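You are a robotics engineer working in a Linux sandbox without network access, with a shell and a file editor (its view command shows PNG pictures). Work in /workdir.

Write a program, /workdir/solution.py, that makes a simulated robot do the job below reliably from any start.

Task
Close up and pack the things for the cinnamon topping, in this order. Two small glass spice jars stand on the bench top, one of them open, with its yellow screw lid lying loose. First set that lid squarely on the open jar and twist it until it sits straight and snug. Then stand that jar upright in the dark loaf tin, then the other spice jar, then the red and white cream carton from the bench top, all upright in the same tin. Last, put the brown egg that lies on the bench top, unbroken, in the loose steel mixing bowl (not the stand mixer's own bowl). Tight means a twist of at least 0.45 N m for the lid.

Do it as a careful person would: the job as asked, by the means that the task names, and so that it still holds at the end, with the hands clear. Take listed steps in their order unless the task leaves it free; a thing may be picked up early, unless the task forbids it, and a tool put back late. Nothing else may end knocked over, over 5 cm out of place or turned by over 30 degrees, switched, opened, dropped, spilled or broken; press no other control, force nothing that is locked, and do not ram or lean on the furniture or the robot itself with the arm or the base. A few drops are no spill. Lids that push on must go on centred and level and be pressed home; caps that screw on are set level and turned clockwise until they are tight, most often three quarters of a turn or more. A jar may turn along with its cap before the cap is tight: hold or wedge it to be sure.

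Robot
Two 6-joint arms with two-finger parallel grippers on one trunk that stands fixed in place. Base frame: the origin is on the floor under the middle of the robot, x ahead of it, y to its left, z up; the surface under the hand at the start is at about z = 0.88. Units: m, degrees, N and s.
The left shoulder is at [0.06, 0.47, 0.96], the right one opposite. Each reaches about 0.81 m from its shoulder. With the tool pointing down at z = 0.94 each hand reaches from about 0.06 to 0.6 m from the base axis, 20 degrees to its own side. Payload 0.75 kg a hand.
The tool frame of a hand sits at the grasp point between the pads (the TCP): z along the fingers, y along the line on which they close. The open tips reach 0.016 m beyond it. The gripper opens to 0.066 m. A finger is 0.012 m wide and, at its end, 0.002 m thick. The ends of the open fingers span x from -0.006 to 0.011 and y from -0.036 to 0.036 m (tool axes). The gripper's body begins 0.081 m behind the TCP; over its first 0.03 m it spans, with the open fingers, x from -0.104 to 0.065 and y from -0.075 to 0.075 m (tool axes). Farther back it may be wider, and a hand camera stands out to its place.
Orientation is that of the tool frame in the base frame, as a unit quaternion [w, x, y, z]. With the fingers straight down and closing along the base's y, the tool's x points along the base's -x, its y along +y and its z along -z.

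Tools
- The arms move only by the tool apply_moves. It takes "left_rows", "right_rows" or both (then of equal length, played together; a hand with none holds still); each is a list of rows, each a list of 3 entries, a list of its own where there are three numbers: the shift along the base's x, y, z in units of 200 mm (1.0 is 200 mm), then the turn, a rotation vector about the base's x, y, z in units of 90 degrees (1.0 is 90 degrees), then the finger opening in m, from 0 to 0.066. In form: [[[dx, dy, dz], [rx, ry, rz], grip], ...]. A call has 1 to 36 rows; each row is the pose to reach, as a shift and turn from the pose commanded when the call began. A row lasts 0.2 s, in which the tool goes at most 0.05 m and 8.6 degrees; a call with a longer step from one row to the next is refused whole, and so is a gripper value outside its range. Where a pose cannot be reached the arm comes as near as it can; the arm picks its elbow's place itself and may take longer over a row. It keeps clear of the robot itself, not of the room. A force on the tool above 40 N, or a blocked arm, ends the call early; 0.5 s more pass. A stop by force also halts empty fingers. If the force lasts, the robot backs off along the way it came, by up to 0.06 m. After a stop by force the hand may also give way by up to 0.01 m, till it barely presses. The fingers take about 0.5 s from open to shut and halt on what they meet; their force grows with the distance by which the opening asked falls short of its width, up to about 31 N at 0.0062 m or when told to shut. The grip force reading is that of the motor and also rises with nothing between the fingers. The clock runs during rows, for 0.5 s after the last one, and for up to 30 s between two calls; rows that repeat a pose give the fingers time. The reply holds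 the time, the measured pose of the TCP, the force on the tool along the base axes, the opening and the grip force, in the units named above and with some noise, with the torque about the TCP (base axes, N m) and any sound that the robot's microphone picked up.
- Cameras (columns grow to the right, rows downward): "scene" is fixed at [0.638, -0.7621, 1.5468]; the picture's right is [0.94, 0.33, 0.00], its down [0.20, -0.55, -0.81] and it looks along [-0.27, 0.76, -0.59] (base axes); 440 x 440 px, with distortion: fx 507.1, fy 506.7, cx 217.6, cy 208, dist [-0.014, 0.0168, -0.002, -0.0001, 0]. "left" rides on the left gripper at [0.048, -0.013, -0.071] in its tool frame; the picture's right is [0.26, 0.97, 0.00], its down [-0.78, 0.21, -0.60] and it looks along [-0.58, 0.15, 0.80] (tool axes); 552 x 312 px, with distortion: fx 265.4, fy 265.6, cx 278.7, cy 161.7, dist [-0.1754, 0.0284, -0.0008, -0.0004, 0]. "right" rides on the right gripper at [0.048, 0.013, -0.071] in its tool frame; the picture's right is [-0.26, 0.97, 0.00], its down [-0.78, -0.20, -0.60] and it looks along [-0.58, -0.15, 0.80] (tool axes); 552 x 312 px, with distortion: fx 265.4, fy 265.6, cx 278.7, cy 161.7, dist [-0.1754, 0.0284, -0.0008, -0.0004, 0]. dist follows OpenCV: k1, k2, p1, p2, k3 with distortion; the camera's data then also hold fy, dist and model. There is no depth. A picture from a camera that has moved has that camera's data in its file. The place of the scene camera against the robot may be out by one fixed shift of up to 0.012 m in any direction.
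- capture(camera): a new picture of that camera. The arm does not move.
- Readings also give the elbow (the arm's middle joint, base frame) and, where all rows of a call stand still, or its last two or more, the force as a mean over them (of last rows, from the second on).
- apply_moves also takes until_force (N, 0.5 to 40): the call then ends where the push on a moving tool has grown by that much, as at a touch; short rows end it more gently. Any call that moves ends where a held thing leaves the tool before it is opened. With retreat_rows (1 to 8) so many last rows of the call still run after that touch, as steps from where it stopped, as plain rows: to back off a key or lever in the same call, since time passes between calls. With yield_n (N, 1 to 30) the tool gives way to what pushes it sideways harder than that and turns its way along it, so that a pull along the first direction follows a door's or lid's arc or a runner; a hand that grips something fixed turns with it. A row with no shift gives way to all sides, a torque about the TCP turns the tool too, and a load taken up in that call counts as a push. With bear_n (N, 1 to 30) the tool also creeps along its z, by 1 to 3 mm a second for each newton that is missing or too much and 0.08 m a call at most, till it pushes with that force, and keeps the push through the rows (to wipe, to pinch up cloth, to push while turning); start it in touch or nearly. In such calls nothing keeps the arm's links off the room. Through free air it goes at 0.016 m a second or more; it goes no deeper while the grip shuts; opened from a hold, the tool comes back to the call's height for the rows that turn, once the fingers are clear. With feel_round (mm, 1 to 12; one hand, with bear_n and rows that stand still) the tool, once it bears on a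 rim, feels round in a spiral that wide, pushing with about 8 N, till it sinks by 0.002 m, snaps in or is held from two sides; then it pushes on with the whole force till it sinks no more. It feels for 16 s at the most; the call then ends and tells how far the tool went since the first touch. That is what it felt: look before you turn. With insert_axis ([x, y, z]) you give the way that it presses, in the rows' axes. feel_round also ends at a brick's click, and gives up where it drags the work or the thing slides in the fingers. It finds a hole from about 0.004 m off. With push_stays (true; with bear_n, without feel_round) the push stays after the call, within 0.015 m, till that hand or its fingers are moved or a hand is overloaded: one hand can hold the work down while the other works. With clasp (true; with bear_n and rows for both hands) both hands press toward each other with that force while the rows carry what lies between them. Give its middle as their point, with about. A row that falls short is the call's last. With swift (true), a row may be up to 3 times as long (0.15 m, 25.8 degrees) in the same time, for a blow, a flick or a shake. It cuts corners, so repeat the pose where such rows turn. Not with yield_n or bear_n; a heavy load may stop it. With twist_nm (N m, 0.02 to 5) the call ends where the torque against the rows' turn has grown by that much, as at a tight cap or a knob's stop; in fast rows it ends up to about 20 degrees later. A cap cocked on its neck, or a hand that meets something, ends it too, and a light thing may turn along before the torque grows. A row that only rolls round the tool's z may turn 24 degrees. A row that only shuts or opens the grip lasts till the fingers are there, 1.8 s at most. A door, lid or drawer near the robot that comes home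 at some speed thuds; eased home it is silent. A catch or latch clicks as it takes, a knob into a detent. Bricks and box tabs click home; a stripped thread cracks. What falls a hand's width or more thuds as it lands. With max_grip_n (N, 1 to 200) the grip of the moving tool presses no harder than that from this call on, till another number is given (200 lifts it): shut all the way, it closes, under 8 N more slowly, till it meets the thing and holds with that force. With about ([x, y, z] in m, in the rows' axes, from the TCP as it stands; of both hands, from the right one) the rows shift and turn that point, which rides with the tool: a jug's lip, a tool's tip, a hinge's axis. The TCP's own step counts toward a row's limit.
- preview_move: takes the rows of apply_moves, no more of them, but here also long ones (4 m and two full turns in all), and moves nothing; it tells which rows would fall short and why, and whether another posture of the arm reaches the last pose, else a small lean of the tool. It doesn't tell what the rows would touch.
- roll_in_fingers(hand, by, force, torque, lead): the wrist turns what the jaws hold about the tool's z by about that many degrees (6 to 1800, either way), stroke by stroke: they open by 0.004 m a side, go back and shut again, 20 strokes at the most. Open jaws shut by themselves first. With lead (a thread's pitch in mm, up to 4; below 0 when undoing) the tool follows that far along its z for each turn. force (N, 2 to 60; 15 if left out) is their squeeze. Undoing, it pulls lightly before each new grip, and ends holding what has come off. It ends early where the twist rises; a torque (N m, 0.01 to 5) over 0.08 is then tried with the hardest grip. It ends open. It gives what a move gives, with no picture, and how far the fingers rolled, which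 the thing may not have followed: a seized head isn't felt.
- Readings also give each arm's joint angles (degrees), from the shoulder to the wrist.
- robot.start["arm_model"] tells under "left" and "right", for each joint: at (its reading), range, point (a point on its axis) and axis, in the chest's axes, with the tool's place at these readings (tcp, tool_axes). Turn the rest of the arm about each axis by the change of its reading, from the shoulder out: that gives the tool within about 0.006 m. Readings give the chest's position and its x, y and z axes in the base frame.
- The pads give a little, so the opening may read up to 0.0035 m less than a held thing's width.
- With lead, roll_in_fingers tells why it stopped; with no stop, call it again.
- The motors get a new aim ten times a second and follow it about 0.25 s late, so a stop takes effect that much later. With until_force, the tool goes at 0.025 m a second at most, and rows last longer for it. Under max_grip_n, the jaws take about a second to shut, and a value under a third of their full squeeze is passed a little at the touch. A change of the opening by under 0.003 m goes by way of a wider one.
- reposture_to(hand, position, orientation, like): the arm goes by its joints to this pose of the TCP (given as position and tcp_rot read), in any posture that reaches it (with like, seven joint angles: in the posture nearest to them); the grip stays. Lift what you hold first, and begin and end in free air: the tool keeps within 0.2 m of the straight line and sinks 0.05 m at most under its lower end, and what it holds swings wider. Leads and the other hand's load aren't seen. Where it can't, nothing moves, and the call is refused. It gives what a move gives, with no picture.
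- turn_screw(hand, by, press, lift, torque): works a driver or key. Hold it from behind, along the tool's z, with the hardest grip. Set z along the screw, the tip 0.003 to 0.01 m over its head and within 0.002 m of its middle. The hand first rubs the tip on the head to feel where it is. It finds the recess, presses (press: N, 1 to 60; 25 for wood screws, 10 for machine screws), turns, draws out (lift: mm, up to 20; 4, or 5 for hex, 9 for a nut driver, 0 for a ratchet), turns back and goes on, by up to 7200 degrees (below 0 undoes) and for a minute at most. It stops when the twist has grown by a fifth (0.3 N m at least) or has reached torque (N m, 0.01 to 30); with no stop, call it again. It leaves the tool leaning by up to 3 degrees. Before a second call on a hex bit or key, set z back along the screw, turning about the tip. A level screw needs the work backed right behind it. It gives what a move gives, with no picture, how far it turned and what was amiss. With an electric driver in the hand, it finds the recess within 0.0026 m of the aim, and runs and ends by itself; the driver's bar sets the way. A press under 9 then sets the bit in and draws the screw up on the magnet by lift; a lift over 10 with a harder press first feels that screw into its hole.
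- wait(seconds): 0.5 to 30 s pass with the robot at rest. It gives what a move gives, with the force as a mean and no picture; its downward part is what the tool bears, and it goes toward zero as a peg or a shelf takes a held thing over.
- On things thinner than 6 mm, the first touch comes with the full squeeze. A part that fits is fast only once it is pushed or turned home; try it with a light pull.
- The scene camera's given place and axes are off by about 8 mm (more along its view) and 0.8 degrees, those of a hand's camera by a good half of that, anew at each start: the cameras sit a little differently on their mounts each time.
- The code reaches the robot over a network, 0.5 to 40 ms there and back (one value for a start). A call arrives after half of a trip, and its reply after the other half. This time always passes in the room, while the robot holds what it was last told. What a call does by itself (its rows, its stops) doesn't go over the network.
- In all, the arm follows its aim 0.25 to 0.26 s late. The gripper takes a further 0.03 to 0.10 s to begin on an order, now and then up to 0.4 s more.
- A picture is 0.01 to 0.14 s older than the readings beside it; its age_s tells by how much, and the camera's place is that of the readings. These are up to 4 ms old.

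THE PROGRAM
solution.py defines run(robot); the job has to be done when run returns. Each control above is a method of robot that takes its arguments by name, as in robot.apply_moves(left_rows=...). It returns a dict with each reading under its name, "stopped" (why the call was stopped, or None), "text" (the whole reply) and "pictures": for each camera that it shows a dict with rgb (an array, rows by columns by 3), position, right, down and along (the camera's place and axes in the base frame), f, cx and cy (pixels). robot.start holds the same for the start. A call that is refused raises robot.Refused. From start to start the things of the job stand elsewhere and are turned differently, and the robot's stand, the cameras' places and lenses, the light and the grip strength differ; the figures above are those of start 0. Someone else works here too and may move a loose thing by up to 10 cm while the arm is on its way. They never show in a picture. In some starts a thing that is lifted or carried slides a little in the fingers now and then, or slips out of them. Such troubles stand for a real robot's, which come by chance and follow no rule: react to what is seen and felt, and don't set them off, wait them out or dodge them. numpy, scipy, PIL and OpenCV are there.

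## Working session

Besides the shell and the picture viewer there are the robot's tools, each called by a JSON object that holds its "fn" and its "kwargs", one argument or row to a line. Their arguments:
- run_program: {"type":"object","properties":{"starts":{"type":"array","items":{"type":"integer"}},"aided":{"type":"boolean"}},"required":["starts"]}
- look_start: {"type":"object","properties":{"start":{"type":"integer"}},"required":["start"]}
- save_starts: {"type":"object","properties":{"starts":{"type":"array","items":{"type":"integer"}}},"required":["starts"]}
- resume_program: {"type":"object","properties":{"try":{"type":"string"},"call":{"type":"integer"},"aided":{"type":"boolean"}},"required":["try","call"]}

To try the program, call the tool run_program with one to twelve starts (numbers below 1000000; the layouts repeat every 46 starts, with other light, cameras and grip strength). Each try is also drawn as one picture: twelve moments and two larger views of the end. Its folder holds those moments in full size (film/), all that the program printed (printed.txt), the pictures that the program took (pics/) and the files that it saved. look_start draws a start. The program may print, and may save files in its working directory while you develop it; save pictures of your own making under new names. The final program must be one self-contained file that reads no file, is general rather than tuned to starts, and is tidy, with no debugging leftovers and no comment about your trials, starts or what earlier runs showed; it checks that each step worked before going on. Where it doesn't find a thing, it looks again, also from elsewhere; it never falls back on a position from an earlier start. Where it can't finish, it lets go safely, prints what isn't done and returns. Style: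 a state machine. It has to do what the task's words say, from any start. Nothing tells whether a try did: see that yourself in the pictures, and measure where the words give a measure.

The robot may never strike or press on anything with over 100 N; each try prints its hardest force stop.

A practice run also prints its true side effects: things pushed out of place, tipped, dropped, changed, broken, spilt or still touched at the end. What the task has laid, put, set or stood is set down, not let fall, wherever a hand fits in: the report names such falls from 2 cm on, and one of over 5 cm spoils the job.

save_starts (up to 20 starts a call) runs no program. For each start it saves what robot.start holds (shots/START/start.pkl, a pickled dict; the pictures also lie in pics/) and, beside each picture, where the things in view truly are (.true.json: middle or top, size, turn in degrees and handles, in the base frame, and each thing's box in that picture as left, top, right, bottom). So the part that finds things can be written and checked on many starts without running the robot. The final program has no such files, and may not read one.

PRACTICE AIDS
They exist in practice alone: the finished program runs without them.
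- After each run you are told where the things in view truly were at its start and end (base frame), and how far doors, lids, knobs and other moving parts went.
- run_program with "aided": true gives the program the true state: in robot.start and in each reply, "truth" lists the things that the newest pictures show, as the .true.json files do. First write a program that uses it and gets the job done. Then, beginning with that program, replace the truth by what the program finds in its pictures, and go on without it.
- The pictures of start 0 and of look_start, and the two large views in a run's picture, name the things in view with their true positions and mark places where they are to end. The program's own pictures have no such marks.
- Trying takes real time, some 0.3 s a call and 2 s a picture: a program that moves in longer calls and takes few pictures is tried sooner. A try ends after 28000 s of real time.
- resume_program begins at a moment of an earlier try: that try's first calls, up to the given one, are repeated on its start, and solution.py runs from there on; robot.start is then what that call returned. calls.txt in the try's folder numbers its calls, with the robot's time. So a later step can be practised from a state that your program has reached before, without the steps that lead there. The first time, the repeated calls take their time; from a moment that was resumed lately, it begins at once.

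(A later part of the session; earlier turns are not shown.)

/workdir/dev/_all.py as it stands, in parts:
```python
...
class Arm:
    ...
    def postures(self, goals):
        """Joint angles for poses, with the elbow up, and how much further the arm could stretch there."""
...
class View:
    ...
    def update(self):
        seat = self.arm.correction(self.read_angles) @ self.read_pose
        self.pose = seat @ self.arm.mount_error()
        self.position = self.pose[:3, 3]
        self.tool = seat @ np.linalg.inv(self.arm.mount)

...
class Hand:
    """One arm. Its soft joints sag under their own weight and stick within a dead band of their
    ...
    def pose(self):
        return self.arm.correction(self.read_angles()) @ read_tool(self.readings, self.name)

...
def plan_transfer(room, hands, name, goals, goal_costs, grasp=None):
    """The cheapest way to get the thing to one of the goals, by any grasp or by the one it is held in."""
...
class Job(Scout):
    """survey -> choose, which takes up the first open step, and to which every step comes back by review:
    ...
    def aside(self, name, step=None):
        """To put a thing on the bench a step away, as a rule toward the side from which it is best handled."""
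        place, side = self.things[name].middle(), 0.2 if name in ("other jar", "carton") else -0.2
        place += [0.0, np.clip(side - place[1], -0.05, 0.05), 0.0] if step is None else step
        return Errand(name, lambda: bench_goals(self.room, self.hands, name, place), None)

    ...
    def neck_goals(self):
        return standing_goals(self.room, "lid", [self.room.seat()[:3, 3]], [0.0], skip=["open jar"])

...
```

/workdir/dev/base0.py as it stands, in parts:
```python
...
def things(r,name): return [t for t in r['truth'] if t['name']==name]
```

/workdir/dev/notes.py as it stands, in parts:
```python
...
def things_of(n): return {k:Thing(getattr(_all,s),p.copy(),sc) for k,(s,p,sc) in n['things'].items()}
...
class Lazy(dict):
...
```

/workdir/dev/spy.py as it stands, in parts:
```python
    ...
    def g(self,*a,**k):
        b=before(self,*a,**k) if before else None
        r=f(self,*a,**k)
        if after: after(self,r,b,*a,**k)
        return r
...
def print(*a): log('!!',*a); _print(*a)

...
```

```bash
cd /workdir; cat src/p6_plan.py
```

```text
# ---------------------------------------------------------------------------------------------
# Room for the hand
# ---------------------------------------------------------------------------------------------

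def finger_spheres(opening):
    """The fingers as rows of (x, y, z, radius) in the tool frame."""
    spheres = []
    for z in (0.013, 0.004, -0.006, -0.018, -0.032, -0.048, -0.068):
        radius, low, high = (np.interp(-z, [-0.016, 0.045, 0.085], values) for values in
                             ([0.002, 0.010, 0.016], [-0.006, -0.019, -0.030], [0.008, 0.026, 0.026]))
        spheres += [(x, side * (opening / 2 + radius), z, radius)
                    for x in (low + radius, high - radius) for side in (-1, 1)]
    return np.array(spheres)


BODY_SPHERES = np.array([(x, y, -0.095, 0.015) for x in (-0.011, 0.011) for y in np.linspace(-0.061, 0.061, 6)]
                        + [(x, y, -0.104, 0.015) for x in (-0.04, -0.066, -0.092) for y in (-0.012, 0.012)]
                        + [(0.052, y, -0.075, 0.016) for y in (-0.012, 0.012)]
                        + [(0.04, 0.0, -0.105, 0.026), (-0.09, 0.0, -0.135, 0.032)]
                        + [(0.0, 0.0, z, 0.042) for z in (-0.135, -0.175, -0.215)])


def gripper_spheres(opening):
    return np.concatenate([finger_spheres(opening), BODY_SPHERES])


def carried(poses, spheres):
    """The centres of the spheres at each of the poses."""
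    return spheres[:, :3] @ np.swapaxes(poses[..., :3, :3], -1, -2) + poses[..., None, :3, 3]


def arm_body(arm, angles):
    """The spheres of the open hand and of the forearm, in the base frame."""
    tool, _, points = arm.chain(angles)
    spheres = gripper_spheres(OPEN)
    return np.r_[np.c_[carried(tool, spheres), spheres[:, 3]], np.c_[np.linspace(points[2], points[4], 7), [0.04] * 7]]


def penalty(gap, wanted):
    """The cost of a gap that is smaller than wanted; a touch is ruled out."""
    return np.where(gap < 0.002, np.inf, 10 * ramp(gap, wanted, 0.0) ** 3)


def strain(arm, tools):
    """The cost of holding the tool at each of the poses, and the joint angles there. Near full stretch the
    joints' friction alone reads as a force that stops the arm."""
    angles, spare = arm.postures(tools)
    leeway, bend = np.degrees(arm.leeway(angles)), np.degrees(angles[..., 4])
    cost = (3 * ramp(spare, 0.11, 0.005) ** 2 + 24 * ramp(spare, 0.028, 0.008) ** 2
            + 2 * ramp(leeway, 15, 0) ** 2 + 2 * ramp(bend, 28, 10) ** 2
            + 0.2 * (angles[..., 3] / 1.6) ** 2 + 0.2 * (angles[..., 5] / 1.6) ** 2)
    return np.where((spare > 0.008) & (leeway > 2) & (bend > 10), cost, np.inf), angles


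class Room:
    """What is known of the bench and of the things on it."""

    LEDGE = 0.045  # how far the robot's own ledge lies below the bench top

    def __init__(self):
        self.things, self.bench, self.edge = {}, NOMINAL_BENCH, 0.0

    def others(self, *names):
        return [thing for name, thing in self.things.items() if name not in names]

    def supposing(self, name, pose):
        """The room as it would be with a thing at another pose."""
        room = copy.copy(self)
        room.things = {**self.things, name: Thing(self.things[name].shape, pose)}
        return room

    def within(self, name):
        """The names of a thing and of what is in it."""
        vessel = self.things[name]
        return [name] + [other for other, thing in self.things.items() if other != name and vessel.holds(thing)]

    def shift(self, name, shift):
        """Move a thing along the bench, with what is in it."""
        for moved in self.within(name):
            self.things[moved] = Thing(self.things[moved].shape, shifted(self.things[moved].pose, shift * [1, 1, 0]))

    def seat(self):
        """The pose of a lid that sits loose on the open jar."""
        return self.things["open jar"].pose @ make_pose(SEAT * UP)

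    def lid_on_jar(self):
        return norm(difference(self.seat(), self.things["lid"].pose)[0]) < 0.02

    def resting(self, name):
        """A thing at the height at which it rests on the bench, in a vessel or on the jar."""
        thing = self.things[name]
        level = FLOOR * any(other.holds(thing) for other in self.others(name))
        if name == "lid" and self.lid_on_jar():
            level = SEAT
        return Thing(thing.shape, shifted(thing.pose, (self.bench + level - thing.foot()) * UP), thing.score)

    def above_bench(self, points):
        """How far points are from the bench, and from the robot's ledge that lies before and below it."""
        height = points[..., 2] - self.bench
        beside = np.hypot(np.maximum(self.edge - points[..., 0], 0.0), np.maximum(height, 0.0))
        return np.minimum(np.where(beside > 0, beside, height), height + self.LEDGE)

    def gaps(self, poses, spheres, skip=(), bench=True):
        """For each obstacle, how near the spheres come to it at each of the poses."""
        centres = carried(poses, spheres)
        distances = [thing.distance(centres) for thing in self.others(*skip)]
        distances.append(self.above_bench(centres) if bench else np.ones(centres.shape[:-1]))
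        return np.array([(distance - spheres[:, 3]).min(-1) for distance in distances])

    def crowding(self, pose_sets, spheres, skip=(), bench=True, wanted=0.02):
        """The cost of nearness to obstacles, for each series of poses that runs through the sets."""
        return penalty(np.min([self.gaps(poses, spheres, skip, bench) for poses in pose_sets], 0), wanted).sum(0)

    def exposure(self, tools):
        """The cost of taking the hand's body low over the bench, or far back, where other gear stands."""
        centres = carried(tools, BODY_SPHERES)
        low = (centres[..., 2] - BODY_SPHERES[:, 3]).min(-1) - self.bench
        back = (centres[..., 0] + BODY_SPHERES[:, 3]).max(-1) - np.maximum(self.edge + 0.26, tools[..., 0, 3] + 0.04)
        return 2 * ramp(low, 0.05, 0.02) + 3 * ramp(back, 0.0, 0.08)


# ---------------------------------------------------------------------------------------------
# Planning grasps and ways
# ---------------------------------------------------------------------------------------------

AROUND, LEANS = range(0, 360, 15), range(0, 91, 15)
HOLD_HEIGHT, HOLD_BACK = 0.042, 0.06  # where the jar is held while its lid is turned, and the way in to there
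LID_HOLD = 0.017  # where the lid is gripped, over its lower rim: the fingers cover its whole side
TIN_SLOTS = {"open jar": -0.072, "other jar": -0.006, "carton": 0.066}  # along the tin, in the order of packing


class Grip:
    """The ways to hold a thing, each a tool pose in its frame with a cost; its width, the openings that show
    it to be held, the squeeze, how far before the grasp the hand stops for a last look, and the last bit of
    the way in on which the fingertips may graze the bench."""

    def __init__(self, options, width, widths, force=200.0, stand_off=0.075, graze=0.0):
        self.poses, self.costs = (np.array(column) for column in zip(*options))
        self.width, self.widths, self.force, self.stand_off, self.graze = width, widths, force, stand_off, graze
        self.before, self.after = min(width + 0.022, OPEN), min(width + 0.014, OPEN)

    def fits(self, width):
        return self.widths[0] <= width <= self.widths[1]


def side_grasps(heights, headings, leans):
    """Round a standing thing; the deeper it sits in the fingers, the more securely it is held."""
    return [(make_pose(height * UP, tool_axes(heading, lean, roll)), 200 * (height - heights[0]) + (lean / 50) ** 2)
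            for height in heights for heading in headings for lean in leans for roll in (0, 180)
            if lean or not roll]


def lying_jar_grasps():
    """From above, also off the jar's middle, so that a finger rolls it away from what it lies against."""
    return [(make_pose([-0.003, side, height], tool_axes(0, lean, roll)), 4 + 80 * abs(height - 0.05) + 400 * abs(side))
            for height in (0.025, 0.04, 0.055, 0.07, 0.09) for side in (-0.015, -0.008, 0.0, 0.008, 0.015)
            for lean in (75, 90, 105) for roll in (0, 180)]


def lid_grasps():
    return [(backed(make_pose(0.013 * UP, tool_axes(heading, lean)), LID_HOLD - 0.013), 0.8 * lean)
            for heading in AROUND for lean in (0, 20, 35)]


def egg_grasps():
    """Across the egg. Held far askew it may squirt out, so such grasps serve only to move it aside."""
    return [(make_pose([-0.003, 0.0, 0.0255 - 0.00005 * lean], tool_axes(side + skew, lean, roll)),
             (skew / 22) ** 2 + 50 * (abs(skew) > 35) + (lean / 25) ** 2)
            for side in (0, 180) for skew in range(-60, 61, 10) for lean in (0, 12, 24, 36, 48) for roll in (0, 180)]


def rim_grasps():
    return [(make_pose(0.089 * toward(place) + 0.088 * UP,
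                       tool_axes(place + 180, slope, roll) @ turn([0.0, np.radians(lean), 0.0])),
             ((slope - 14) / 10) ** 2 + (lean / 35) ** 2)
            for place in AROUND for slope in (14, 20, 26) for roll in (-90, 90) for lean in range(-45, 46, 15)]


JAR_GRIP = Grip(side_grasps((0.048, 0.056, 0.068), AROUND, LEANS[:5]) + lying_jar_grasps(), 0.041, (0.026, 0.046))
GRIPS = {OPEN_JAR: JAR_GRIP, LIDDED_JAR: JAR_GRIP, JAR: JAR_GRIP,
         LID: Grip(lid_grasps(), 0.0375, (0.03, 0.042), stand_off=0.065, graze=0.005),
         CARTON: Grip(side_grasps((0.078, 0.092, 0.105), range(0, 360, 90), LEANS), 0.054, (0.046, 0.062),
                      stand_off=0.1),
         EGG: Grip(egg_grasps(), 0.043, (0.032, 0.058), force=10.0, stand_off=0.07),
         BOWL: Grip(rim_grasps(), 0.008, (0.0, 0.02), force=12.0, stand_off=0.05)}


class Transfer:
    """A hand, its grasp in the thing's frame, the pose that the thing is to get, and the tool's way there."""

    def __init__(self, cost, hand, grasp, goal=None, way=None):
        self.cost, self.hand, self.grasp, self.goal, self.way = cost, hand, grasp, goal, way


def at_level(pose, level):
    return shifted(pose, (level - pose[2, 3]) * UP)


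def pick_costs(room, hand, name):
    """The cost of each way for the hand to pick the thing."""
    thing = room.things[name]
    grip = GRIPS[thing.shape]
    tools = thing.pose @ grip.poses
    costs = grip.costs + strain(hand.arm, tools)[0] + 0.3 * strain(hand.arm, backed(tools, grip.stand_off))[0]
    costs[tools[:, 2, 2] > -0.45] = np.inf
    near = np.isfinite(costs)
    way_in = [backed(tools[near], distance) for distance in np.linspace(grip.graze, grip.stand_off, 4)]
    own_gap = (thing.distance(carried(way_in[0], BODY_SPHERES)) - BODY_SPHERES[:, 3]).min(-1)
    costs[near] += (room.crowding(way_in, gripper_spheres(grip.before), [name]) + penalty(own_gap, 0.02)
                    + room.exposure(way_in[0]))
    return costs


def place_costs(room, hand, name, tools):
    """The cost of letting go at each of the poses, many of which may be alike, and the joint angles there.
    The room has the thing at one of its goals. Beside a low thing the fingertips may touch the bench."""
    _, first, inverse = np.unique(np.round(tools, 4).reshape(len(tools), 16) + 0.0, True, True, axis=0)
    tools = tools[first]
    costs, angles = strain(hand.arm, tools)
    costs += 0.5 * strain(hand.arm, shifted(tools, (0.086 if name in room.within("tin") else 0.02) * UP))[0]
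    near = np.isfinite(costs)
    shape = room.things[name].shape
    way_out = [shifted(tools[near], rise * UP) for rise in (0.006 if shape.height < 0.05 else 0.0, 0.025)]
    spheres = gripper_spheres(GRIPS[shape].after)
    skip = [name, "open jar"] if name == "lid" and room.lid_on_jar() else [name]
    costs[near] += room.crowding(way_out, spheres, skip) + room.exposure(way_out[0])
    return costs[inverse.ravel()], angles[inverse.ravel()]


def loaded_spheres(shape, grasp):
    """The gripper and the thing that it holds."""
    load = np.c_[apply(np.linalg.inv(grasp), shape.skin[:, :3]), shape.skin[:, 3]]
    return np.concatenate([gripper_spheres(GRIPS[shape].width), load])


def carrying_way(room, hand, name, grasp, start, end, angles):
    """The lowest way, straight or round a corner, from over the start to over the end; None if there is none."""
    shape = room.things[name].shape
    spheres = loaded_spheres(shape, grasp)
    middle = make_pose(end[:3, 3], turn(difference(end, start)[1] / 2) @ start[:3, :3])
    corners = [[]] + [[shifted(middle, (start - end)[:3, 3] * axis)] for axis in np.eye(3)[:2]]
    for rise in (0.0,) if shape.hollow else (0.016, 0.034, 0.06, 0.086, 0.1, 0.12, 0.155, 0.19):
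        level = max(start[2, 3], end[2, 3] + rise, start[2, 3] + rise - (room.things[name].foot() - room.bench))
        for corner in corners:
            way = [at_level(pose, level) for pose in (start, *corner, end)]
            across = np.array([pose for leg in zip(way, way[1:]) for pose in between(*leg, 0.015, 8.0)])
            if room.gaps(across, spheres, room.within(name), not shape.hollow).min() > 0.011:
                return way if hand.joint_path([*way, end], start=angles) is not None else None
    return None


def plan_transfer(room, hands, name, goals, goal_costs, grasp=None):
    """The cheapest way to get the thing to one of the goals, by any grasp or by the one it is held in."""
    thing, afterward, plans = room.things[name], room.supposing(name, goals[0]), []
    for hand in hands:
        grasps = GRIPS[thing.shape].poses if grasp is None else grasp[None]
        picks = pick_costs(room, hand, name) if grasp is None else np.zeros(1)
        used, aimed = np.nonzero(np.isfinite(picks[:, None] + goal_costs))
        if not len(used):
            continue
        starts, ends = thing.pose @ grasps[used], goals[aimed] @ grasps[used]
        before, (places, after) = hand.arm.postures(starts)[0], place_costs(afterward, hand, name, ends)
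        costs = (picks[used] + goal_costs[aimed] + places + 0.4 * (after - before)[:, 5] ** 2
                 + 8 * norm(ends[:, :3, 3] - starts[:, :3, 3]))
        tries = collections.Counter()
        for k in np.argsort(costs)[:np.isfinite(costs).sum()][:2000]:
            place = tuple(goals[aimed[k], :3, 3])
            if tries[place] < 8:
                way = carrying_way(room, hand, name, grasps[used[k]], starts[k], ends[k], before[k])
                tries[place] += 8 if way else 1
                if way:
                    stretch = ramp(hand.arm.postures(way[0])[1], 0.02, Arm.SLACK)
                    cost = costs[k] + 40 * (way[-1][2, 3] - ends[k, 2, 3]) + 5 * stretch
                    plans.append(Transfer(cost, hand, grasps[used[k]], goals[aimed[k]], way))
    return min(plans, key=lambda plan: plan.cost, default=None)


def standing_goals(room, name, places, costs, yaw=0.0, count=4, skip=()):
    """Upright poses of the thing, turned in every way, at the cheapest of the places where it has room."""
    skin = room.things[name].shape.skin
    goals = make_pose(np.asarray(places)[:, None], np.array([yawed(yaw + step) for step in AROUND]))
    costs = np.asarray(costs)[:, None] + room.crowding([goals], skin[skin[:, 2] > 0.012], [name, *skip], False)
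    best = np.argsort(costs.min(1))[:count]
    return goals[best].reshape(-1, 4, 4), costs[best].ravel()


def tin_goals(room, name):
    """Places in the tin. They are filled from the end that lies to the right and far from the robot."""
    tin = room.things["tin"].pose
    along = tin[:3, 0] * np.sign(tin[:3, 0] @ [-0.5, 1.0, 0.0])
    steps = np.arange(-0.078, 0.079, 0.006)
    costs = np.minimum(np.abs(steps - TIN_SLOTS[name]), 0.04) * 150
    return standing_goals(room, name, tin[:3, 3] + steps[:, None] * along + FLOOR * UP, costs, bearing(along))


def hold_options(room, holder, places):
    """For each place of the open jar, the cheapest level grasp from off the bench's edge, and its cost."""
    axes = np.array([tool_axes(heading, 90) for heading in range(-50, -9, 5)])
    tools = make_pose(places[:, None] + HOLD_HEIGHT * UP, axes)
    way_in = [backed(tools, distance) for distance in (0.0, 0.03, HOLD_BACK)]
    costs = (strain(holder.arm, tools.reshape(-1, 4, 4))[0].reshape(len(places), -1)
             + room.crowding(way_in, gripper_spheres(OPEN), ["open jar", "lid"]))
    return tools[np.arange(len(places)), costs.argmin(1)], costs.min(1)


def capping_costs(room, holder, turner, places):
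    """How well the jar can be held and its lid be turned at each of the places."""
    spare = turner.arm.postures(make_pose(places + 0.125 * UP, tool_axes(0, 0)))[1]
    return (hold_options(room, holder, places)[1] + np.where(spare > 0.01, 8 * ramp(spare, 0.1, 0.01) ** 2, np.inf)
            + 6 * ramp(places[:, 0] - room.edge, 0.04, 0.02))


def capping_goals(room, holder, turner):
    """Places for the open jar at the bench's edge, beside which its lid can still be picked."""
    places = np.array([[room.edge + depth, y, room.bench]
                       for depth in (0.036, 0.044) for y in np.arange(-0.3, 0.05, 0.015)])
    costs = capping_costs(room, holder, turner, places)
    if "lid" in room.things:
        lid_costs = [pick_costs(room.supposing("open jar", make_pose(place)), turner, "lid").min() for place in places]
        costs += 6 * ramp(norm(places - room.things["lid"].pose[:3, 3]), 0.11, 0.05) ** 2 + np.minimum(lid_costs, 50)
    return standing_goals(room, "open jar", places, costs, count=6)


def bench_goals(room, hands, name, near):
    """Free places on the front of the bench, near a point; all of them once the thing is in the hand. What
    cannot be stood there is laid down with its top toward a shoulder, since it can then be set upright."""
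    thing = room.things[name]
    places = np.array([[room.edge + depth, y, room.bench]
                       for depth in (0.05, 0.08, 0.11) for y in np.arange(-0.39, 0.4, 0.03)])
    away, held = 10 * norm((places - near)[:, :2]), name in [hand.load for hand in hands]
    pointless = 20 * (thing.upright() and not held) * (norm((places - thing.middle())[:, :2]) < 0.035)
    goals, costs = standing_goals(room, name, places, away + pointless, count=len(places) if held else 8)
    for hand, rest in itertools.product(hands, [] if thing.upright() else thing.shape.rests()[1:]):
        ways = [hand.arm.shoulder - place for place in places]
        lying = np.array([make_pose(place, yawed(bearing(way))) @ rest for place, way in zip(places, ways)])
        extra = (25 + away + 50 * np.maximum(norm(ways) - 0.4, 0.0) + 10 * (places[:, 0] < room.edge + 0.06)
                 + room.crowding([lying], thing.shape.skin, [name], False, 0.06))
        best = np.argsort(extra)[:4]
        goals, costs = np.r_[goals, lying[best]], np.r_[costs, extra[best]]
    return goals, costs


def bowl_goals(room, places, costs):
    """The bowl slid to those of the places where it has room."""
    bowl = room.things["bowl"]
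    goals = make_pose(places, bowl.pose[:3, :3])
    return goals, costs + room.crowding([goals], bowl.shape.skin, room.within("bowl"), False)


def bowl_near_goals(room, hand):
    """Places for the bowl where the hand reaches its bottom, and beside which it can still pick the egg."""
    place = room.things["bowl"].pose[:3, 3]
    places = np.array([place + step * toward(bearing(hand.arm.shoulder - place) + side)
                       for step in np.arange(0.015, 0.18, 0.015) for side in (-40, -20, 0, 20, 40)])
    too_far = np.maximum(norm((places - hand.arm.shoulder)[:, :2]) - 0.625, 0.0)
    goals, costs = bowl_goals(room, places, 400 * too_far + 40 * norm(places - place))
    best = np.argsort(costs)[:20]
    egg_costs = [pick_costs(room.supposing("bowl", goal), hand, "egg").min() for goal in goals[best]]
    return goals[best], costs[best] + egg_costs


def plan_egg_release(room, hand, egg_in_tool, bowl):
    """The cheapest tool pose at which the egg is at the bottom of the bowl, or nearly: (pose, drop, cost)."""
    heading = bearing(bowl.pose[:3, 3] - hand.arm.shoulder)
    axes = np.array([tool_axes(heading + side, lean, roll) for side in (-15, 0, 15) for lean in range(0, 49, 3)
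                     for roll in (-165, -150, -20, 0, 20, 150, 165)])
    spots = np.array([(nearer, drop) for nearer in (0.0, 0.008, 0.016) for drop in (0.0, 0.005, 0.01, 0.015, 0.03)])
    middles = bowl.pose[:3, 3] - spots[:, :1] * toward(heading) + (FLOOR + 0.0215 + spots[:, 1:]) * UP
    tools = make_pose(middles[:, None] - axes @ egg_in_tool, axes).reshape(-1, 4, 4)
    drops = np.repeat(spots[:, 1], len(axes))
    costs, angles = strain(hand.arm, tools)
    costs += 400 * drops + 0.15 * np.abs(angles[:, 5] - hand.angles()[5])
    near, spheres = np.isfinite(costs), gripper_spheres(GRIPS[EGG].after)
    costs[near] += penalty((bowl.distance(carried(tools[near], spheres)) - spheres[:, 3]).min(-1), 0.012)
    best = costs.argmin()
    return tools[best], drops[best], costs[best]


def viewpoints(room, hand, target):
    """Up to three poses, from different sides, at which the hand's camera has a target in plain view."""
    poses, heading = [], bearing(target - hand.arm.shoulder)
    for side in (-45, 0, 45):
        tools = np.array([make_pose(at_level(make_pose(target), room.bench + 0.33)[:3, 3]
                                    - 0.3 * np.tan(np.radians(lean + 21)) * toward(heading + side),
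                                    tool_axes(heading + side, lean)) @ make_pose(-hand.arm.mount[:3, 3])
                          for lean in (-10, 0, 10, 20, 30)])
        costs = strain(hand.arm, tools)[0] + np.arange(5) * 0.5 + np.where(tools[:, 0, 3] < 0.17, np.inf, 0.0)
        if np.isfinite(costs.min()):
            poses.append(tools[costs.argmin()])
    return poses


def lookout(hand, target):
    """A pose, out of the way on the hand's own side, at which its camera faces a target."""
    side = np.sign(hand.arm.shoulder[1])
    place = np.array([0.27, side * 0.38, 1.17])
    heading = bearing(target - [0.12, side * 0.42, 0.0])
    lean = np.degrees(np.arctan2((target - place) @ toward(heading) + 0.07, place[2] + 0.05 - target[2])) - 21
    return make_pose(place, tool_axes(heading, np.clip(lean, 0.0, 45.0)))


def plan_swing(room, hand, goal, spheres, other_hand, skip=()):
    """A path of joint angles to a pose: the arm rises from its shoulder, swings across and sinks again."""
    def lifted(angles, height):
        while angles[1] > hand.arm.limits[1, 0] + 0.05:
            if (carried(hand.arm.forward(angles), spheres)[:, 2] - spheres[:, 3]).min() > room.bench + height:
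                break
            angles = angles + 0.02 * RISE
        return angles

    def leg(one, other):
        return np.linspace(one, other, int(np.abs((other - one) * [2, 2, 2, 1, 1, 1]).max() / 0.12) + 2)

    start, (end, spare) = hand.angles(), hand.arm.postures(goal)
    if spare < Arm.SLACK or hand.arm.leeway(end) < 0:
        return None
    other_body = arm_body(other_hand.arm, other_hand.angles())
    for height in (0.15, 0.2, 0.25):
        across = leg(lifted(start, height), lifted(end, height))
        path = np.concatenate([leg(start, across[0]), across[1:], leg(across[-1], end)[1:]])
        gaps = room.gaps(np.array([hand.arm.forward(angles) for angles in across]), spheres, skip)
        bodies = np.array([arm_body(hand.arm, angles) for angles in path])
        apart = (norm(bodies[:, :, None, :3] - other_body[:, :3]) - bodies[:, :, 3:] - other_body[:, 3]).min((1, 2))
        if gaps.min() > 0.02 and gaps[-1].min() > 0.07 and apart.min() > min(0.02, apart[0] - 0.002):
            return path
    return None
```

```bash
cd /workdir; cat src/p5_hand.py; grep -n "SLACK" -r src; sed -n '/def postures/,/^$/p' src/p1_base.py; cat dev/resume.py; grep -l "no way to bring" runs/0[3-4]*/out.txt
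```

```text
# ---------------------------------------------------------------------------------------------
# Moving a hand
# ---------------------------------------------------------------------------------------------

# To raise an arm, the elbow goes a little with the shoulder: their friction, if opposed, reads as a large force.
RISE = np.array([0.0, -1.0, -0.05, 0.0, 0.0, 0.0])


class Setback(Exception):
    """A step did not work as planned."""


class Hand:
    """One arm. Its soft joints sag under their own weight and stick within a dead band of their
    command, so every command leads the wanted angles by just that much."""

    COMPLIANCE = np.radians([0.0, 3.3, 1.55, 0.0, 0.0, 0.0])
    FRICTION = np.radians([0.14, 0.42, 0.2, 0.1, 0.15, 0.12])

    def __init__(self, robot, name, readings):
        self.robot, self.name, self.readings = robot, name, readings
        self.arm = Arm(name, robot.start)
        self.grip, self.load, self.grasp, self.load_view, self.aloft = OPEN, None, None, None, False
        self.aim = self.read_angles() - self.give(self.read_angles())[0]

    def read_angles(self):
        return np.radians(self.readings[self.name + "_joint angles"])[Arm.JOINTS]

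    def angles(self):
        return self.arm.inverse(self.pose(), self.read_angles(), strict=False)

    def pose(self):
        return self.arm.correction(self.read_angles()) @ read_tool(self.readings, self.name)

    def width(self):
        return self.readings[self.name + "_width"]

    def look(self):
        picture = self.robot.capture(camera=self.name)["pictures"][self.name]
        return View(picture, self.arm, self.read_angles(), self.width())

    def give(self, angles):
        """The sag and the dead band of each joint."""
        tool, axes, points = self.arm.chain(angles)
        weight_centre = 0.21 * points[2] + 0.36 * points[4] + 0.43 * apply(tool, [0.0, 0.0, -0.1])
        sag = self.COMPLIANCE * (axes * np.cross(UP, weight_centre - points)).sum(1)
        return sag, self.FRICTION + 0.52 * np.abs(sag)

    def play(self, aims, **options):
        """Command these joint angles one after another. Returns why the hand stopped, if it did."""
        poses = [self.arm.forward(self.aim)]
        for aim in aims:
            poses += between(poses[-1], self.arm.forward(aim), 0.045, 8.0)
        for first in range(0, len(poses) - 1, 36):
            steps = [difference(pose, poses[first]) for pose in poses[first + 1:first + 37]]
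            rows = [[list(shift / 0.2), list(rotation / (np.pi / 2)), self.grip] for shift, rotation in steps]
            self.readings.update(self.robot.apply_moves(**{self.name + "_rows": rows}, **options))
            if self.readings["stopped"]:
                self.aim = self.read_angles()
                return self.readings["stopped"]
        self.aim = aims[-1]
        return None

    def follow(self, path, free=True, **options):
        """Run along a path of true joint angles that begins at the present ones."""
        path = path - self.arm.errors[:6]
        sag, band = self.give(path[0])
        lead, aims = np.clip((self.aim - path[0] + sag) / band, -1, 1), []
        for before, angles in zip(path, path[1:]):
            sag, band = self.give(angles)
            lead = np.clip(lead + (angles - before) / np.radians(0.05), -1, 1)
            aims.append(angles - sag + band * lead)
        stop = self.play(aims + aims[-1:] * 2, **options)
        if free and not stop:
            self.aim = self.aim + self.angles() - self.arm.errors[:6] - path[-1]
        return stop

    def relax(self):
        """Take the command back to where the arm stands, so that it pushes on nothing."""
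        angles = self.angles() - self.arm.errors[:6]
        self.play([angles - self.give(angles)[0]])

    def joint_path(self, goals, step=0.03, step_degrees=6.0, start=None):
        """Joint angles along straight lines through the goals; None if the arm cannot follow them."""
        path = [self.angles() if start is None else start]
        pose = self.arm.forward(path[0])
        for goal in goals:
            for pose in between(pose, goal, step, step_degrees):
                angles = self.arm.inverse(pose, path[-1])
                if angles is None or np.abs(angles - path[-1])[3:].max() > 0.7:
                    return None
                path.append(angles)

    def move(self, *goals, step=0.03, step_degrees=6.0, **options):
        path = self.joint_path(goals, step, step_degrees)
        if path is None:
            raise Setback(f"the {self.name} arm cannot reach a pose")
        self.run(path, **options)

    def run(self, path, **options):
        if self.follow(path, **options):
            raise Setback(f"the {self.name} arm was stopped: {self.readings['stopped']}")

    def dip(self, level, **options):
        """Bring the tool to a level by an arc about the shoulder, which works even at full stretch."""
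        angles, arm = self.angles(), self.pose()[:3, 3] - self.arm.shoulder
        rise = level - self.pose()[2, 3]
        self.run(np.linspace(angles, angles + rise / norm(arm[:2]) * RISE, int(abs(rise) / 0.012) + 3), **options)

    def settle(self, goal, tolerance, tries=2):
        """Correct the pose until it is within the tolerance."""
        for _ in range(tries):
            shift, rotation = difference(goal, self.pose())
            if norm(shift) < tolerance and norm(rotation) < 10 * tolerance:
                break
            self.move(goal)

    def approach(self, goal, way, tolerance):
        """Go along a way to a pose, the last bit by itself, and settle there. Returns whether the way was free."""
        def still_to_go():
            return difference(goal, self.pose())[0] @ way

        if still_to_go() > 0.025:
            self.move(shifted(goal, -0.012 * way), step=0.012)
        for limit in (0.025, 0.008, 0.006, 0.006):
            if still_to_go() > limit:
                return False
            self.settle(goal, tolerance, 1)
        return True

    def set_grip(self, opening, **options):
        self.grip = opening
        return self.play([self.aim] * 2, **options)
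src/p6_plan.py:274:                    stretch = ramp(hand.arm.postures(way[0])[1], 0.02, Arm.SLACK)
src/p6_plan.py:417:    if spare < Arm.SLACK or hand.arm.leeway(end) < 0:
src/p1_base.py:126:    SLACK = 0.003  # how much the arm has to stay short of its full stretch
src/p1_base.py:177:        return angles if not strict or (spare > self.SLACK and self.leeway(angles) > 0) else None
    def postures(self, goals):
        """Joint angles for poses, with the elbow up, and how much further the arm could stretch there."""
        upper, lower = self.points[2] - self.shoulder, self.points[4] - self.points[2]
        axes = goals[..., :3, :3] @ self.tool[:3, :3].T
        wrist = goals[..., :3, 3] + axes @ (self.points[4] - self.tool[:3, 3]) - self.shoulder
        a, b = norm(upper), norm(lower)
        c = np.clip(norm(wrist), 0.1, a + b - 1e-9)
        heading, rise = np.arctan2(wrist[..., 1], wrist[..., 0]), np.arcsin(unit(wrist)[..., 2])
        pitch = np.arctan2(upper[2], upper[0]) - rise - np.arccos((a * a + c * c - b * b) / (2 * a * c))
        forearm = np.arctan2(lower[2], lower[0]) - rise + np.arccos((b * b + c * c - a * a) / (2 * b * c))
        rest = Rotation.from_euler("YZ", -np.stack([forearm, heading], -1)).as_matrix() @ axes
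        roll, bend = np.arctan2(rest[..., 1, 2], rest[..., 0, 2]), np.arccos(np.clip(rest[..., 2, 2], -1, 1))
        spin = np.arctan2(rest[..., 1, 0] - rest[..., 0, 1], rest[..., 0, 0] + rest[..., 1, 1]) - roll
        angles = np.stack([heading, pitch, forearm - pitch, roll, bend, wrapped(spin, 2 * np.pi)], -1)
        return angles * np.sign(self.axes.sum(1)), a + b - norm(wrist)

"""resume.py RUN [CALL]: builds solution.py so that it goes on from that choose state"""
import sys,glob,pickle,base64,zlib,os
d=glob.glob(f'/workdir/runs/{sys.argv[1]}*')[0]; D=pickle.load(open(d+'/log.pkl','rb'))
if len(sys.argv)<3: print(d,sorted(D['saves'])); sys.exit()
k=int(sys.argv[2]); start={a:b for a,b in D['start'].items() if a!='truth'}
start['pictures']={h:{a:b for a,b in p.items() if a!='rgb'} for h,p in start['pictures'].items()}
open('/workdir/dev/_res.py','w').write(f"_CALL={k}\n_RESUME={base64.b64encode(zlib.compress(pickle.dumps((D['saves'][k],start))))!r}\n")
os.system(f"/workdir/dev/b.sh 'dev/_res.py {' '.join(sys.argv[3:])}'"); print(os.path.basename(d),k)
runs/031_start71/out.txt
runs/034_start23018/out.txt
runs/047_start59816/out.txt
```

```bash
cd /workdir; cat dev/spy.py | head -90; cat dev/notes.py | head -60; python3 dev/resume.py 047_start59816; sed -n '/def inverse/,/^$/p' src/p1_base.py
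```

```text
# ======== development spy (not part of the final program) ========
import time as _time
_NAMES={id(v):k for k,v in list(globals().items()) if isinstance(v,Shape)}
def _snap(job): return {n:(_NAMES[id(t.shape)],t.pose.copy(),float(t.score)) for n,t in job.things.items()}
def _fmt(t): return f"{t.pose[:3,3].round(4)} tilt{np.degrees(np.arccos(np.clip(t.pose[2,2],-1,1))):.0f} s{t.score:.2f}"
_last=[None]; _fit=fit
def fit(*a,**k):
    _last[0]=_fit(*a,**k); return _last[0]
_look=Hand.look
def _lk(self):
    v=_look(self); v.call=len(REC.calls); _truth(); return v
Hand.look=_lk
_TR={}
def _truth():
    for t in REC.truth or []:
        if 'centre' not in t or t['name'] not in ('lid','spice jar','single cream carton','egg','loaf tin','steel mixing bowl'): continue
        c=np.array(t['centre']+[t.get('tilt',0)/1000]); L=_TR.setdefault(t['name']+str(t['size'][0]),[])
        if not L or min(norm(c-o) for o in L)>.0025:
            if len(REC.calls)>50: log('      truth',t['name'],t['centre'],t.get('yaw'),t.get('tilt'))
            L.append(c)
def _wrap(cls,n,after=None,before=None):
    f=getattr(cls,n)
    def g(self,*a,**k):
        b=before(self,*a,**k) if before else None
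        r=f(self,*a,**k)
        if after: after(self,r,b,*a,**k)
        return r
    g.__name__=n; setattr(cls,n,g)
def _note(job,kind,name,views,thing):
    REC.notes.append(dict(kind=kind,name=name,call=len(REC.calls),views=[v.call for v in views],shape=_NAMES[id(thing.shape)],pose=thing.pose.copy(),score=float(thing.score),things=_snap(job),bench=job.room.bench,edge=job.room.edge,errors={h.name:h.arm.errors for h in job.hands}))
def _state(n):
    def b(self):
        log('==',n,self.errand.name if self.errand else '',f'real {_time.time()-_T0:.0f}s')
        if n=='pick':
            t=self.transfer; a=self.things[self.errand.name].pose@t.grasp
            log('   plan',t.hand.name,f'cost {t.cost:.1f} lean {np.degrees(np.arccos(np.clip(-a[2,2],-1,1))):.0f} h {t.grasp[2,3]:.3f} q',np.degrees(t.hand.arm.postures(a)[0]).round(0),'goal',None if t.goal is None else t.goal[:3,3])
        if n=='choose': REC.saves[len(REC.calls)]=_save(self)
        if n=='choose' and 'survey' not in _TR:
            _TR['survey']=[]; log('   bench',self.room.bench,'edge',self.room.edge)
    _wrap(Job,n,before=b)
_T0=_time.time()
for _n in [n for n,f in vars(Job).items() if n in 'survey seek review choose pick carry set_down slide carry_egg hold_jar tighten release_jar recover give_up find_neck'.split()+globals().get('_MORE',[])]: _state(_n)
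def _sight(self,r,b,name,views,*a,**k):
    s=_TR['sight'][0]; log('   sight',name,[v.call for v in views][-6:],'d',((s.pose-b)[:3,3]*1000).round(1),_fmt(s),'' if r else 'NOT SEEN'); _note(self,'sight',name,views,s)
_wrap(Scout,'sight',_sight,lambda self,name,*a,**k:self.things[name].pose.copy())
def _find(self,r,b,name,views,*a,**k):
    log('   find',name,len(views),_fmt(self.things[name]) if r else 'NOT FOUND')
    if r: _note(self,'find',name,views,self.things[name])
_wrap(Scout,'find',_find)
def _refit(self,r,b,name,views,shift=0.012):
    if shift==0.007: _TR['stay']=[r]
    if shift==0.012: _TR['stay']=[]; _TR['sight']=[r]
    if shift==0.03 and _TR['stay']:
        s=_TR['stay'][0]; _note(self,'track',name,views,s)
        if name==self.errand.name or name==self.errand.destination or s.score<.45 or r.score>s.score+.08: log('   track',name,[v.call for v in views],'d',((s.pose-self.things[name].pose)[:3,3]*1000).round(0),f'{s.score:.2f} wide',((r.pose-self.things[name].pose)[:3,3]*1000).round(0),f'{r.score:.2f}')
_wrap(Scout,'refit',_refit)
_wrap(Scout,'search',before=lambda self,name,*a:log('   SEARCH',name,*a))
_wrap(Scout,'stays',lambda self,r,b,name,views,**k:(not r or k) and log('   stays',name,r,[v.call for v in views],f"{_TR['stay'][0].score:.2f}" if _TR.get('stay') else '','mark',round(float(self.marked(name,views)),2)))
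def _load(self,r,b,hand,view):
    views=[view]
    d=np.linalg.inv(hand.grasp); o=np.linalg.inv(b); t=self.things[hand.load]
    log('   load',hand.load,[v.call for v in views],'w',hand.width(),'slid(tool)',((apply(d,t.shape.middle)-apply(o,t.shape.middle))*1000).round(1),np.degrees(difference(d,o)[1]).round(1),_fmt(t),'print',_TR.pop('print',['-'])[0],f'sank {r*1000:.0f}'); _note(self,'load',hand.load,views,t)
_sbp=slide_by_print
def slide_by_print(*a):
    r=_sbp(*a); _TR['print']=[None if r is None else round(r*1000)]; return r
_wrap(Scout,'track_load',_load,lambda self,hand,view:hand.grasp)
def _run_(self,r,b,path,**k):
    d=difference(self.pose(),self.arm.forward(path[-1])); rd=self.readings; n=self.name
    if len(REC.calls)>50: log('     ',n[0],self.pose()[:3,3].round(4),'err',(d[0]*1000).round(1),f'{np.degrees(norm(d[1])):.1f}','F',np.array(rd[n+'_wrist_force']).round(0),'w',self.width(),'' if k.get('free',True) else 'press',r or '')
_wrap(Hand,'follow',_run_)
_wrap(Hand,'set_grip',lambda self,r,b,o,**k:log('      grip',self.name[0],o,'w',self.width(),self.readings[self.name+'_grasp_force'],self.pose()[:3,3].round(4),r or ''))
_wrap(Job,'spin',lambda self,r,b,*a,**k:log('      spin',a,'q5',np.degrees(self.turner.read_angles()[5]).round(1),self.turner.pose()[:3,3].round(4),'Tz',self.torque(),self.readings['left_wrist_torque'][2],'w',self.turner.width(),(r or '')[:40]))
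_print=print
def print(*a): log('!!',*a); _print(*a)

def _save(job):
    simple={k:v for k,v in vars(job).items() if isinstance(v,(bool,int,float,type(None),np.ndarray,collections.Counter,set)) and k!='hand'}
    return _pickle.dumps(dict(simple=simple,things=_snap(job),room={k:v for k,v in vars(job.room).items() if k!='things'},readings={k:v for k,v in job.readings.items() if k.startswith(('left','right'))},
        hands=[dict(aim=h.aim,grip=h.grip,load=h.load,grasp=h.grasp) for h in job.hands],arms=[dict(vars(h.arm)) for h in job.hands]))
_RESUME=None
_init=Job.__init__
def _init2(self,robot):
    if _RESUME:
        import base64,zlib
        S,start=_pickle.loads(zlib.decompress(base64.b64decode(_RESUME))); S=_pickle.loads(S); robot.start=start; robot.calls+=[('skip',{},{},[])]*_CALL
    _init(self,robot)
    if _RESUME:
        vars(self).update(S['simple']); vars(self.room).update(S['room']); self.readings.update(S['readings'])
"""notes.py RUN [filter ...]: crops of the fits in a run. filter: name or call or lo-hi or 'low'"""
from lib import *
import _all
def open_run(run):
    run=glob.glob(f'/workdir/runs/{run}*')[0].split('/')[-1] if not os.path.exists(f'/workdir/runs/{run}') else run
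    D,arms,V=load(run,calib=False)
    if D['notes']:
        for h,e in D['notes'][-1]['errors'].items(): arms[h].errors=e
        for v in V: v.update(); v.fingers=v.finger_mask(4)
    return D,arms,{v.call:v for v in V}
def things_of(n): return {k:Thing(getattr(_all,s),p.copy(),sc) for k,(s,p,sc) in n['things'].items()}
if __name__=='__main__':
    D,arms,V=open_run(sys.argv[1]); ims=[]; fl=sys.argv[2:]
    names=[f for f in fl if not f[0].isdigit() and f!='low']; rng=[tuple(map(int,(f+'-'+f).split('-')[:2])) for f in fl if f[0].isdigit()]
    for n in D['notes']:
        if names and n['name'].replace(' ','') not in names: continue
        if rng and not any(lo<=n['call']<=hi for lo,hi in rng): continue
        if 'low' in fl and n['score']>.45: continue
        T=things_of(n); th=Thing(getattr(_all,n['shape']),n['pose']); oth=[t for k,t in T.items() if k!=n['name']]
        vs=sorted([V[c] for c in n['views'] if V[c].may_show(th)],key=lambda v:norm(v.position-th.middle()))[:3]
        for v in vs: ims.append(label(crop(v,th,oth,230,1.5),f"{n['call']}/{v.call}{v.arm.name[0]} {n['kind'][0]} {n['name']} {n['score']:.2f}"))
    print(len(ims)); cv2.imwrite('/workdir/m1.png',mont(ims[:35],7))
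class Lazy(dict):
    def __init__(s,run):
        run=run if os.path.exists(f'/workdir/runs/{run}') else glob.glob(f'/workdir/runs/{run}*')[0].split('/')[-1]
        s.D=D=pickle.load(open(f'/workdir/runs/{run}/log.pkl','rb')); s.arms={h:Arm(h,D['start']) for h in HANDS}; rd=dict(D['start']); s.R=[]
        for n,kw,r,st in D['calls']:
            if n!='capture' and 'time' in r: rd={**rd,**r}
            s.R.append(rd)
        for h,e in D['notes'][-1]['errors'].items(): s.arms[h].errors=e
    def __missing__(s,c):
        n,kw,r,st=s.D['calls'][c-1]; h=kw['camera']; p=dict(r['pictures'][h]); p['rgb']=cv2.imdecode(p['rgb'],1); rd=s.R[c-1]
        v=View(p,s.arms[h],np.radians(rd[h+'_joint angles'])[Arm.JOINTS],rd[h+'_width']); v.call=c; v.truth=r.get('truth')
        o='left' if h=='right' else 'right'; tool=s.arms[o].correction(np.radians(rd[o+'_joint angles'])[Arm.JOINTS])@read_tool(rd,o)
        v.other_hand=[carried(tool,sp) for sp in (finger_spheres(rd[o+'_width']),BODY_SPHERES)]
        if len(s)>40: s.clear()
        s[c]=v; return v
/workdir/runs/047_start59816 [47, 70, 111, 151, 186, 212, 235, 260, 270, 285, 311, 325]
    def inverse(self, goal, near, strict=True):
        """The joint angles for a pose that are nearest to the given ones; None if it is out of reach."""
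        angles, spare = self.postures(goal)
        flipped = angles * [1, 1, 1, 1, -1, 1] + [0, 0, 0, np.pi, 0, np.pi]
        angles = near + min((wrapped(option - near, 2 * np.pi) for option in (angles, flipped)), key=norm)
        return angles if not strict or (spare > self.SLACK and self.leeway(angles) > 0) else None
```

```bash
cd /workdir/dev; sed -n 90,110p spy.py; cat > t74.py <<'EOF'
from notes import *
import _all
run='047_start59816'; L=Lazy(run); D=L.D
class R: start=D['start']
job=Job(R); S=pickle.loads(D['saves'][70])
vars(job).update(S['simple']); vars(job.room).update(S['room'])
for h,a in zip(job.hands,S['arms']): vars(h.arm).update(a)
n=[n for n in D['notes'] if n['kind']=='load' and n['call']==82][0]
job.things.update(things_of(n)); job.readings.update(L.R[81])
hand=job.turner; hand.load='lid'; hand.grasp=np.linalg.inv(job.things['lid'].pose)@hand.pose()
print(hand.pose(), hand.arm.postures(hand.pose()))
jp=Hand.joint_path
def j(self,goals,*a,**k):
    r=jp(self,goals,*a,**k); print('  jp',r is not None,[ (g[:3,3].round(3),round(float(self.arm.postures(g)[1]),4)) for g in goals]); return r
Hand.joint_path=j
print(plan_transfer(job.room,[hand],'lid',*job.neck_goals(),hand.grasp))
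print(plan_transfer(job.room,[hand],'lid',*job.aside('lid').goals(),hand.grasp))
EOF
python3 t74.py 2>&1 | cut -c1-260 | head -30
```

```text
        vars(self).update(S['simple']); vars(self.room).update(S['room']); self.readings.update(S['readings'])
        self.things.update({k:Thing(globals()[s],p,sc) for k,(s,p,sc) in S['things'].items()})
        for h,a,b in zip(self.hands,S['hands'],S['arms']): vars(h).update(a); vars(h.arm).update(b)
        self.survey=self.choose
Job.__init__=_init2
def _tight(self,r,b): log('   turned',self.turned,'tight',self.tight)
_wrap(Job,'tighten',_tight)
[[-0.49 -0.87  0.    0.35]
 [-0.87  0.49  0.   -0.01]
 [-0.    0.   -1.    1.02]
 [ 0.    0.    0.    1.  ]] (array([ 1.  ,  0.84,  0.38,  0.  ,  1.92, -0.05]), np.float64(0.002625910218933769))
  jp False [(array([ 0.35, -0.01,  1.02]), 0.0026), (array([ 0.33, -0.12,  1.02]), 0.099), (array([ 0.33, -0.12,  0.99]), 0.1139)]
  jp False [(array([ 0.35, -0.01,  1.02]), 0.0026), (array([ 0.33, -0.12,  1.02]), 0.0991), (array([ 0.33, -0.12,  0.99]), 0.114)]
  jp False [(array([ 0.35, -0.01,  1.02]), 0.0026), (array([ 0.33, -0.12,  1.02]), 0.0985), (array([ 0.33, -0.12,  0.99]), 0.1134)]
  jp False [(array([ 0.35, -0.01,  1.02]), 0.0026), (array([ 0.33, -0.12,  1.02]), 0.0988), (array([ 0.33, -0.12,  0.99]), 0.1137)]
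  jp False [(array([ 0.35, -0.01,  1.02]), 0.0026), (array([ 0.33, -0.12,  1.02]), 0.0976), (array([ 0.33, -0.12,  0.99]), 0.1125)]
  jp False [(array([ 0.35, -0.01,  1.02]), 0.0026), (array([ 0.33, -0.12,  1.02]), 0.0981), (array([ 0.33, -0.12,  0.99]), 0.113)]
  jp False [(array([ 0.35, -0.01,  1.02]), 0.0026), (array([ 0.33, -0.12,  1.02]), 0.0964), (array([ 0.33, -0.12,  0.99]), 0.1113)]
  jp False [(array([ 0.35, -0.01,  1.02]), 0.0026), (array([ 0.33, -0.12,  1.02]), 0.0971), (array([ 0.33, -0.12,  0.99]), 0.112)]
None
  jp False [(array([ 0.35, -0.01,  1.02]), 0.0026), (array([ 0.34, -0.03,  1.02]), 0.0271), (array([ 0.34, -0.03,  0.9 ]), 0.0697)]
  jp False [(array([ 0.35, -0.01,  1.02]), 0.0026), (array([ 0.37, -0.03,  1.02]), 0.0113), (array([ 0.37, -0.03,  0.9 ]), 0.0527)]
  jp False [(array([ 0.35, -0.01,  1.02]), 0.0026), (array([ 0.4 , -0.06,  1.02]), 0.0155), (array([ 0.4 , -0.06,  0.9 ]), 0.0573)]
  jp False [(array([ 0.35, -0.01,  1.02]), 0.0026), (array([ 0.4 , -0.18,  1.02]), 0.0921), (array([ 0.4 , -0.18,  0.9 ]), 0.1406)]
  jp False [(array([ 0.35, -0.01,  1.02]), 0.0026), (array([ 0.37, -0.18,  1.02]), 0.1095), (array([ 0.37, -0.18,  0.9 ]), 0.16)]
  jp False [(array([ 0.35, -0.01,  1.02]), 0.0026), (array([ 0.34, -0.18,  1.02]), 0.128), (array([ 0.34, -0.18,  0.9 ]), 0.1806)]
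  jp False [(array([ 0.35, -0.01,  1.02]), 0.0026), (array([ 0.4 , -0.06,  1.02]), 0.0165), (array([ 0.4 , -0.06,  0.9 ]), 0.0583)]
  jp False [(array([ 0.35, -0.01,  1.02]), 0.0026), (array([ 0.4 , -0.18,  1.02]), 0.0911), (array([ 0.4 , -0.18,  0.9 ]), 0.1396)]
  jp False [(array([ 0.35, -0.01,  1.02]), 0.0026), (array([ 0.34, -0.  ,  1.02]), 0.0047), (array([ 0.34, -0.  ,  0.9 ]), 0.0456)]
  jp False [(array([ 0.35, -0.01,  1.02]), 0.0026), (array([ 0.37, -0.03,  1.02]), 0.0121), (array([ 0.37, -0.03,  0.9 ]), 0.0536)]
  jp False [(array([ 0.35, -0.01,  1.02]), 0.0026), (array([ 0.34, -0.  ,  1.02]), 0.0046), (array([ 0.34, -0.  ,  0.9 ]), 0.0456)]
  jp False [(array([ 0.35, -0.01,  1.02]), 0.0026), (array([ 0.34, -0.21,  1.02]), 0.1473), (array([ 0.34, -0.21,  0.9 ]), 0.2024)]
  jp False [(array([ 0.35, -0.01,  1.02]), 0.0026), (array([ 0.34, -0.  ,  1.02]), 0.0043), (array([ 0.34, -0.  ,  0.9 ]), 0.0452)]
  jp False [(array([ 0.35, -0.01,  1.02]), 0.0026), (array([ 0.4 , -0.18,  1.02]), 0.0913), (array([ 0.4 , -0.18,  0.9 ]), 0.1398)]
  jp False [(array([ 0.35, -0.01,  1.02]), 0.0026), (array([ 0.4 , -0.18,  1.02]), 0.09), (array([ 0.4 , -0.18,  0.9 ]), 0.1383)]
  jp False [(array([ 0.35, -0.01,  1.02]), 0.0026), (array([ 0.34, -0.21,  1.02]), 0.1469), (array([ 0.34, -0.21,  0.9 ]), 0.202)]
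  jp False [(array([ 0.35, -0.01,  1.02]), 0.0026), (array([ 0.37, -0.21,  1.02]), 0.1279), (array([ 0.37, -0.21,  0.9 ]), 0.1806)]
```

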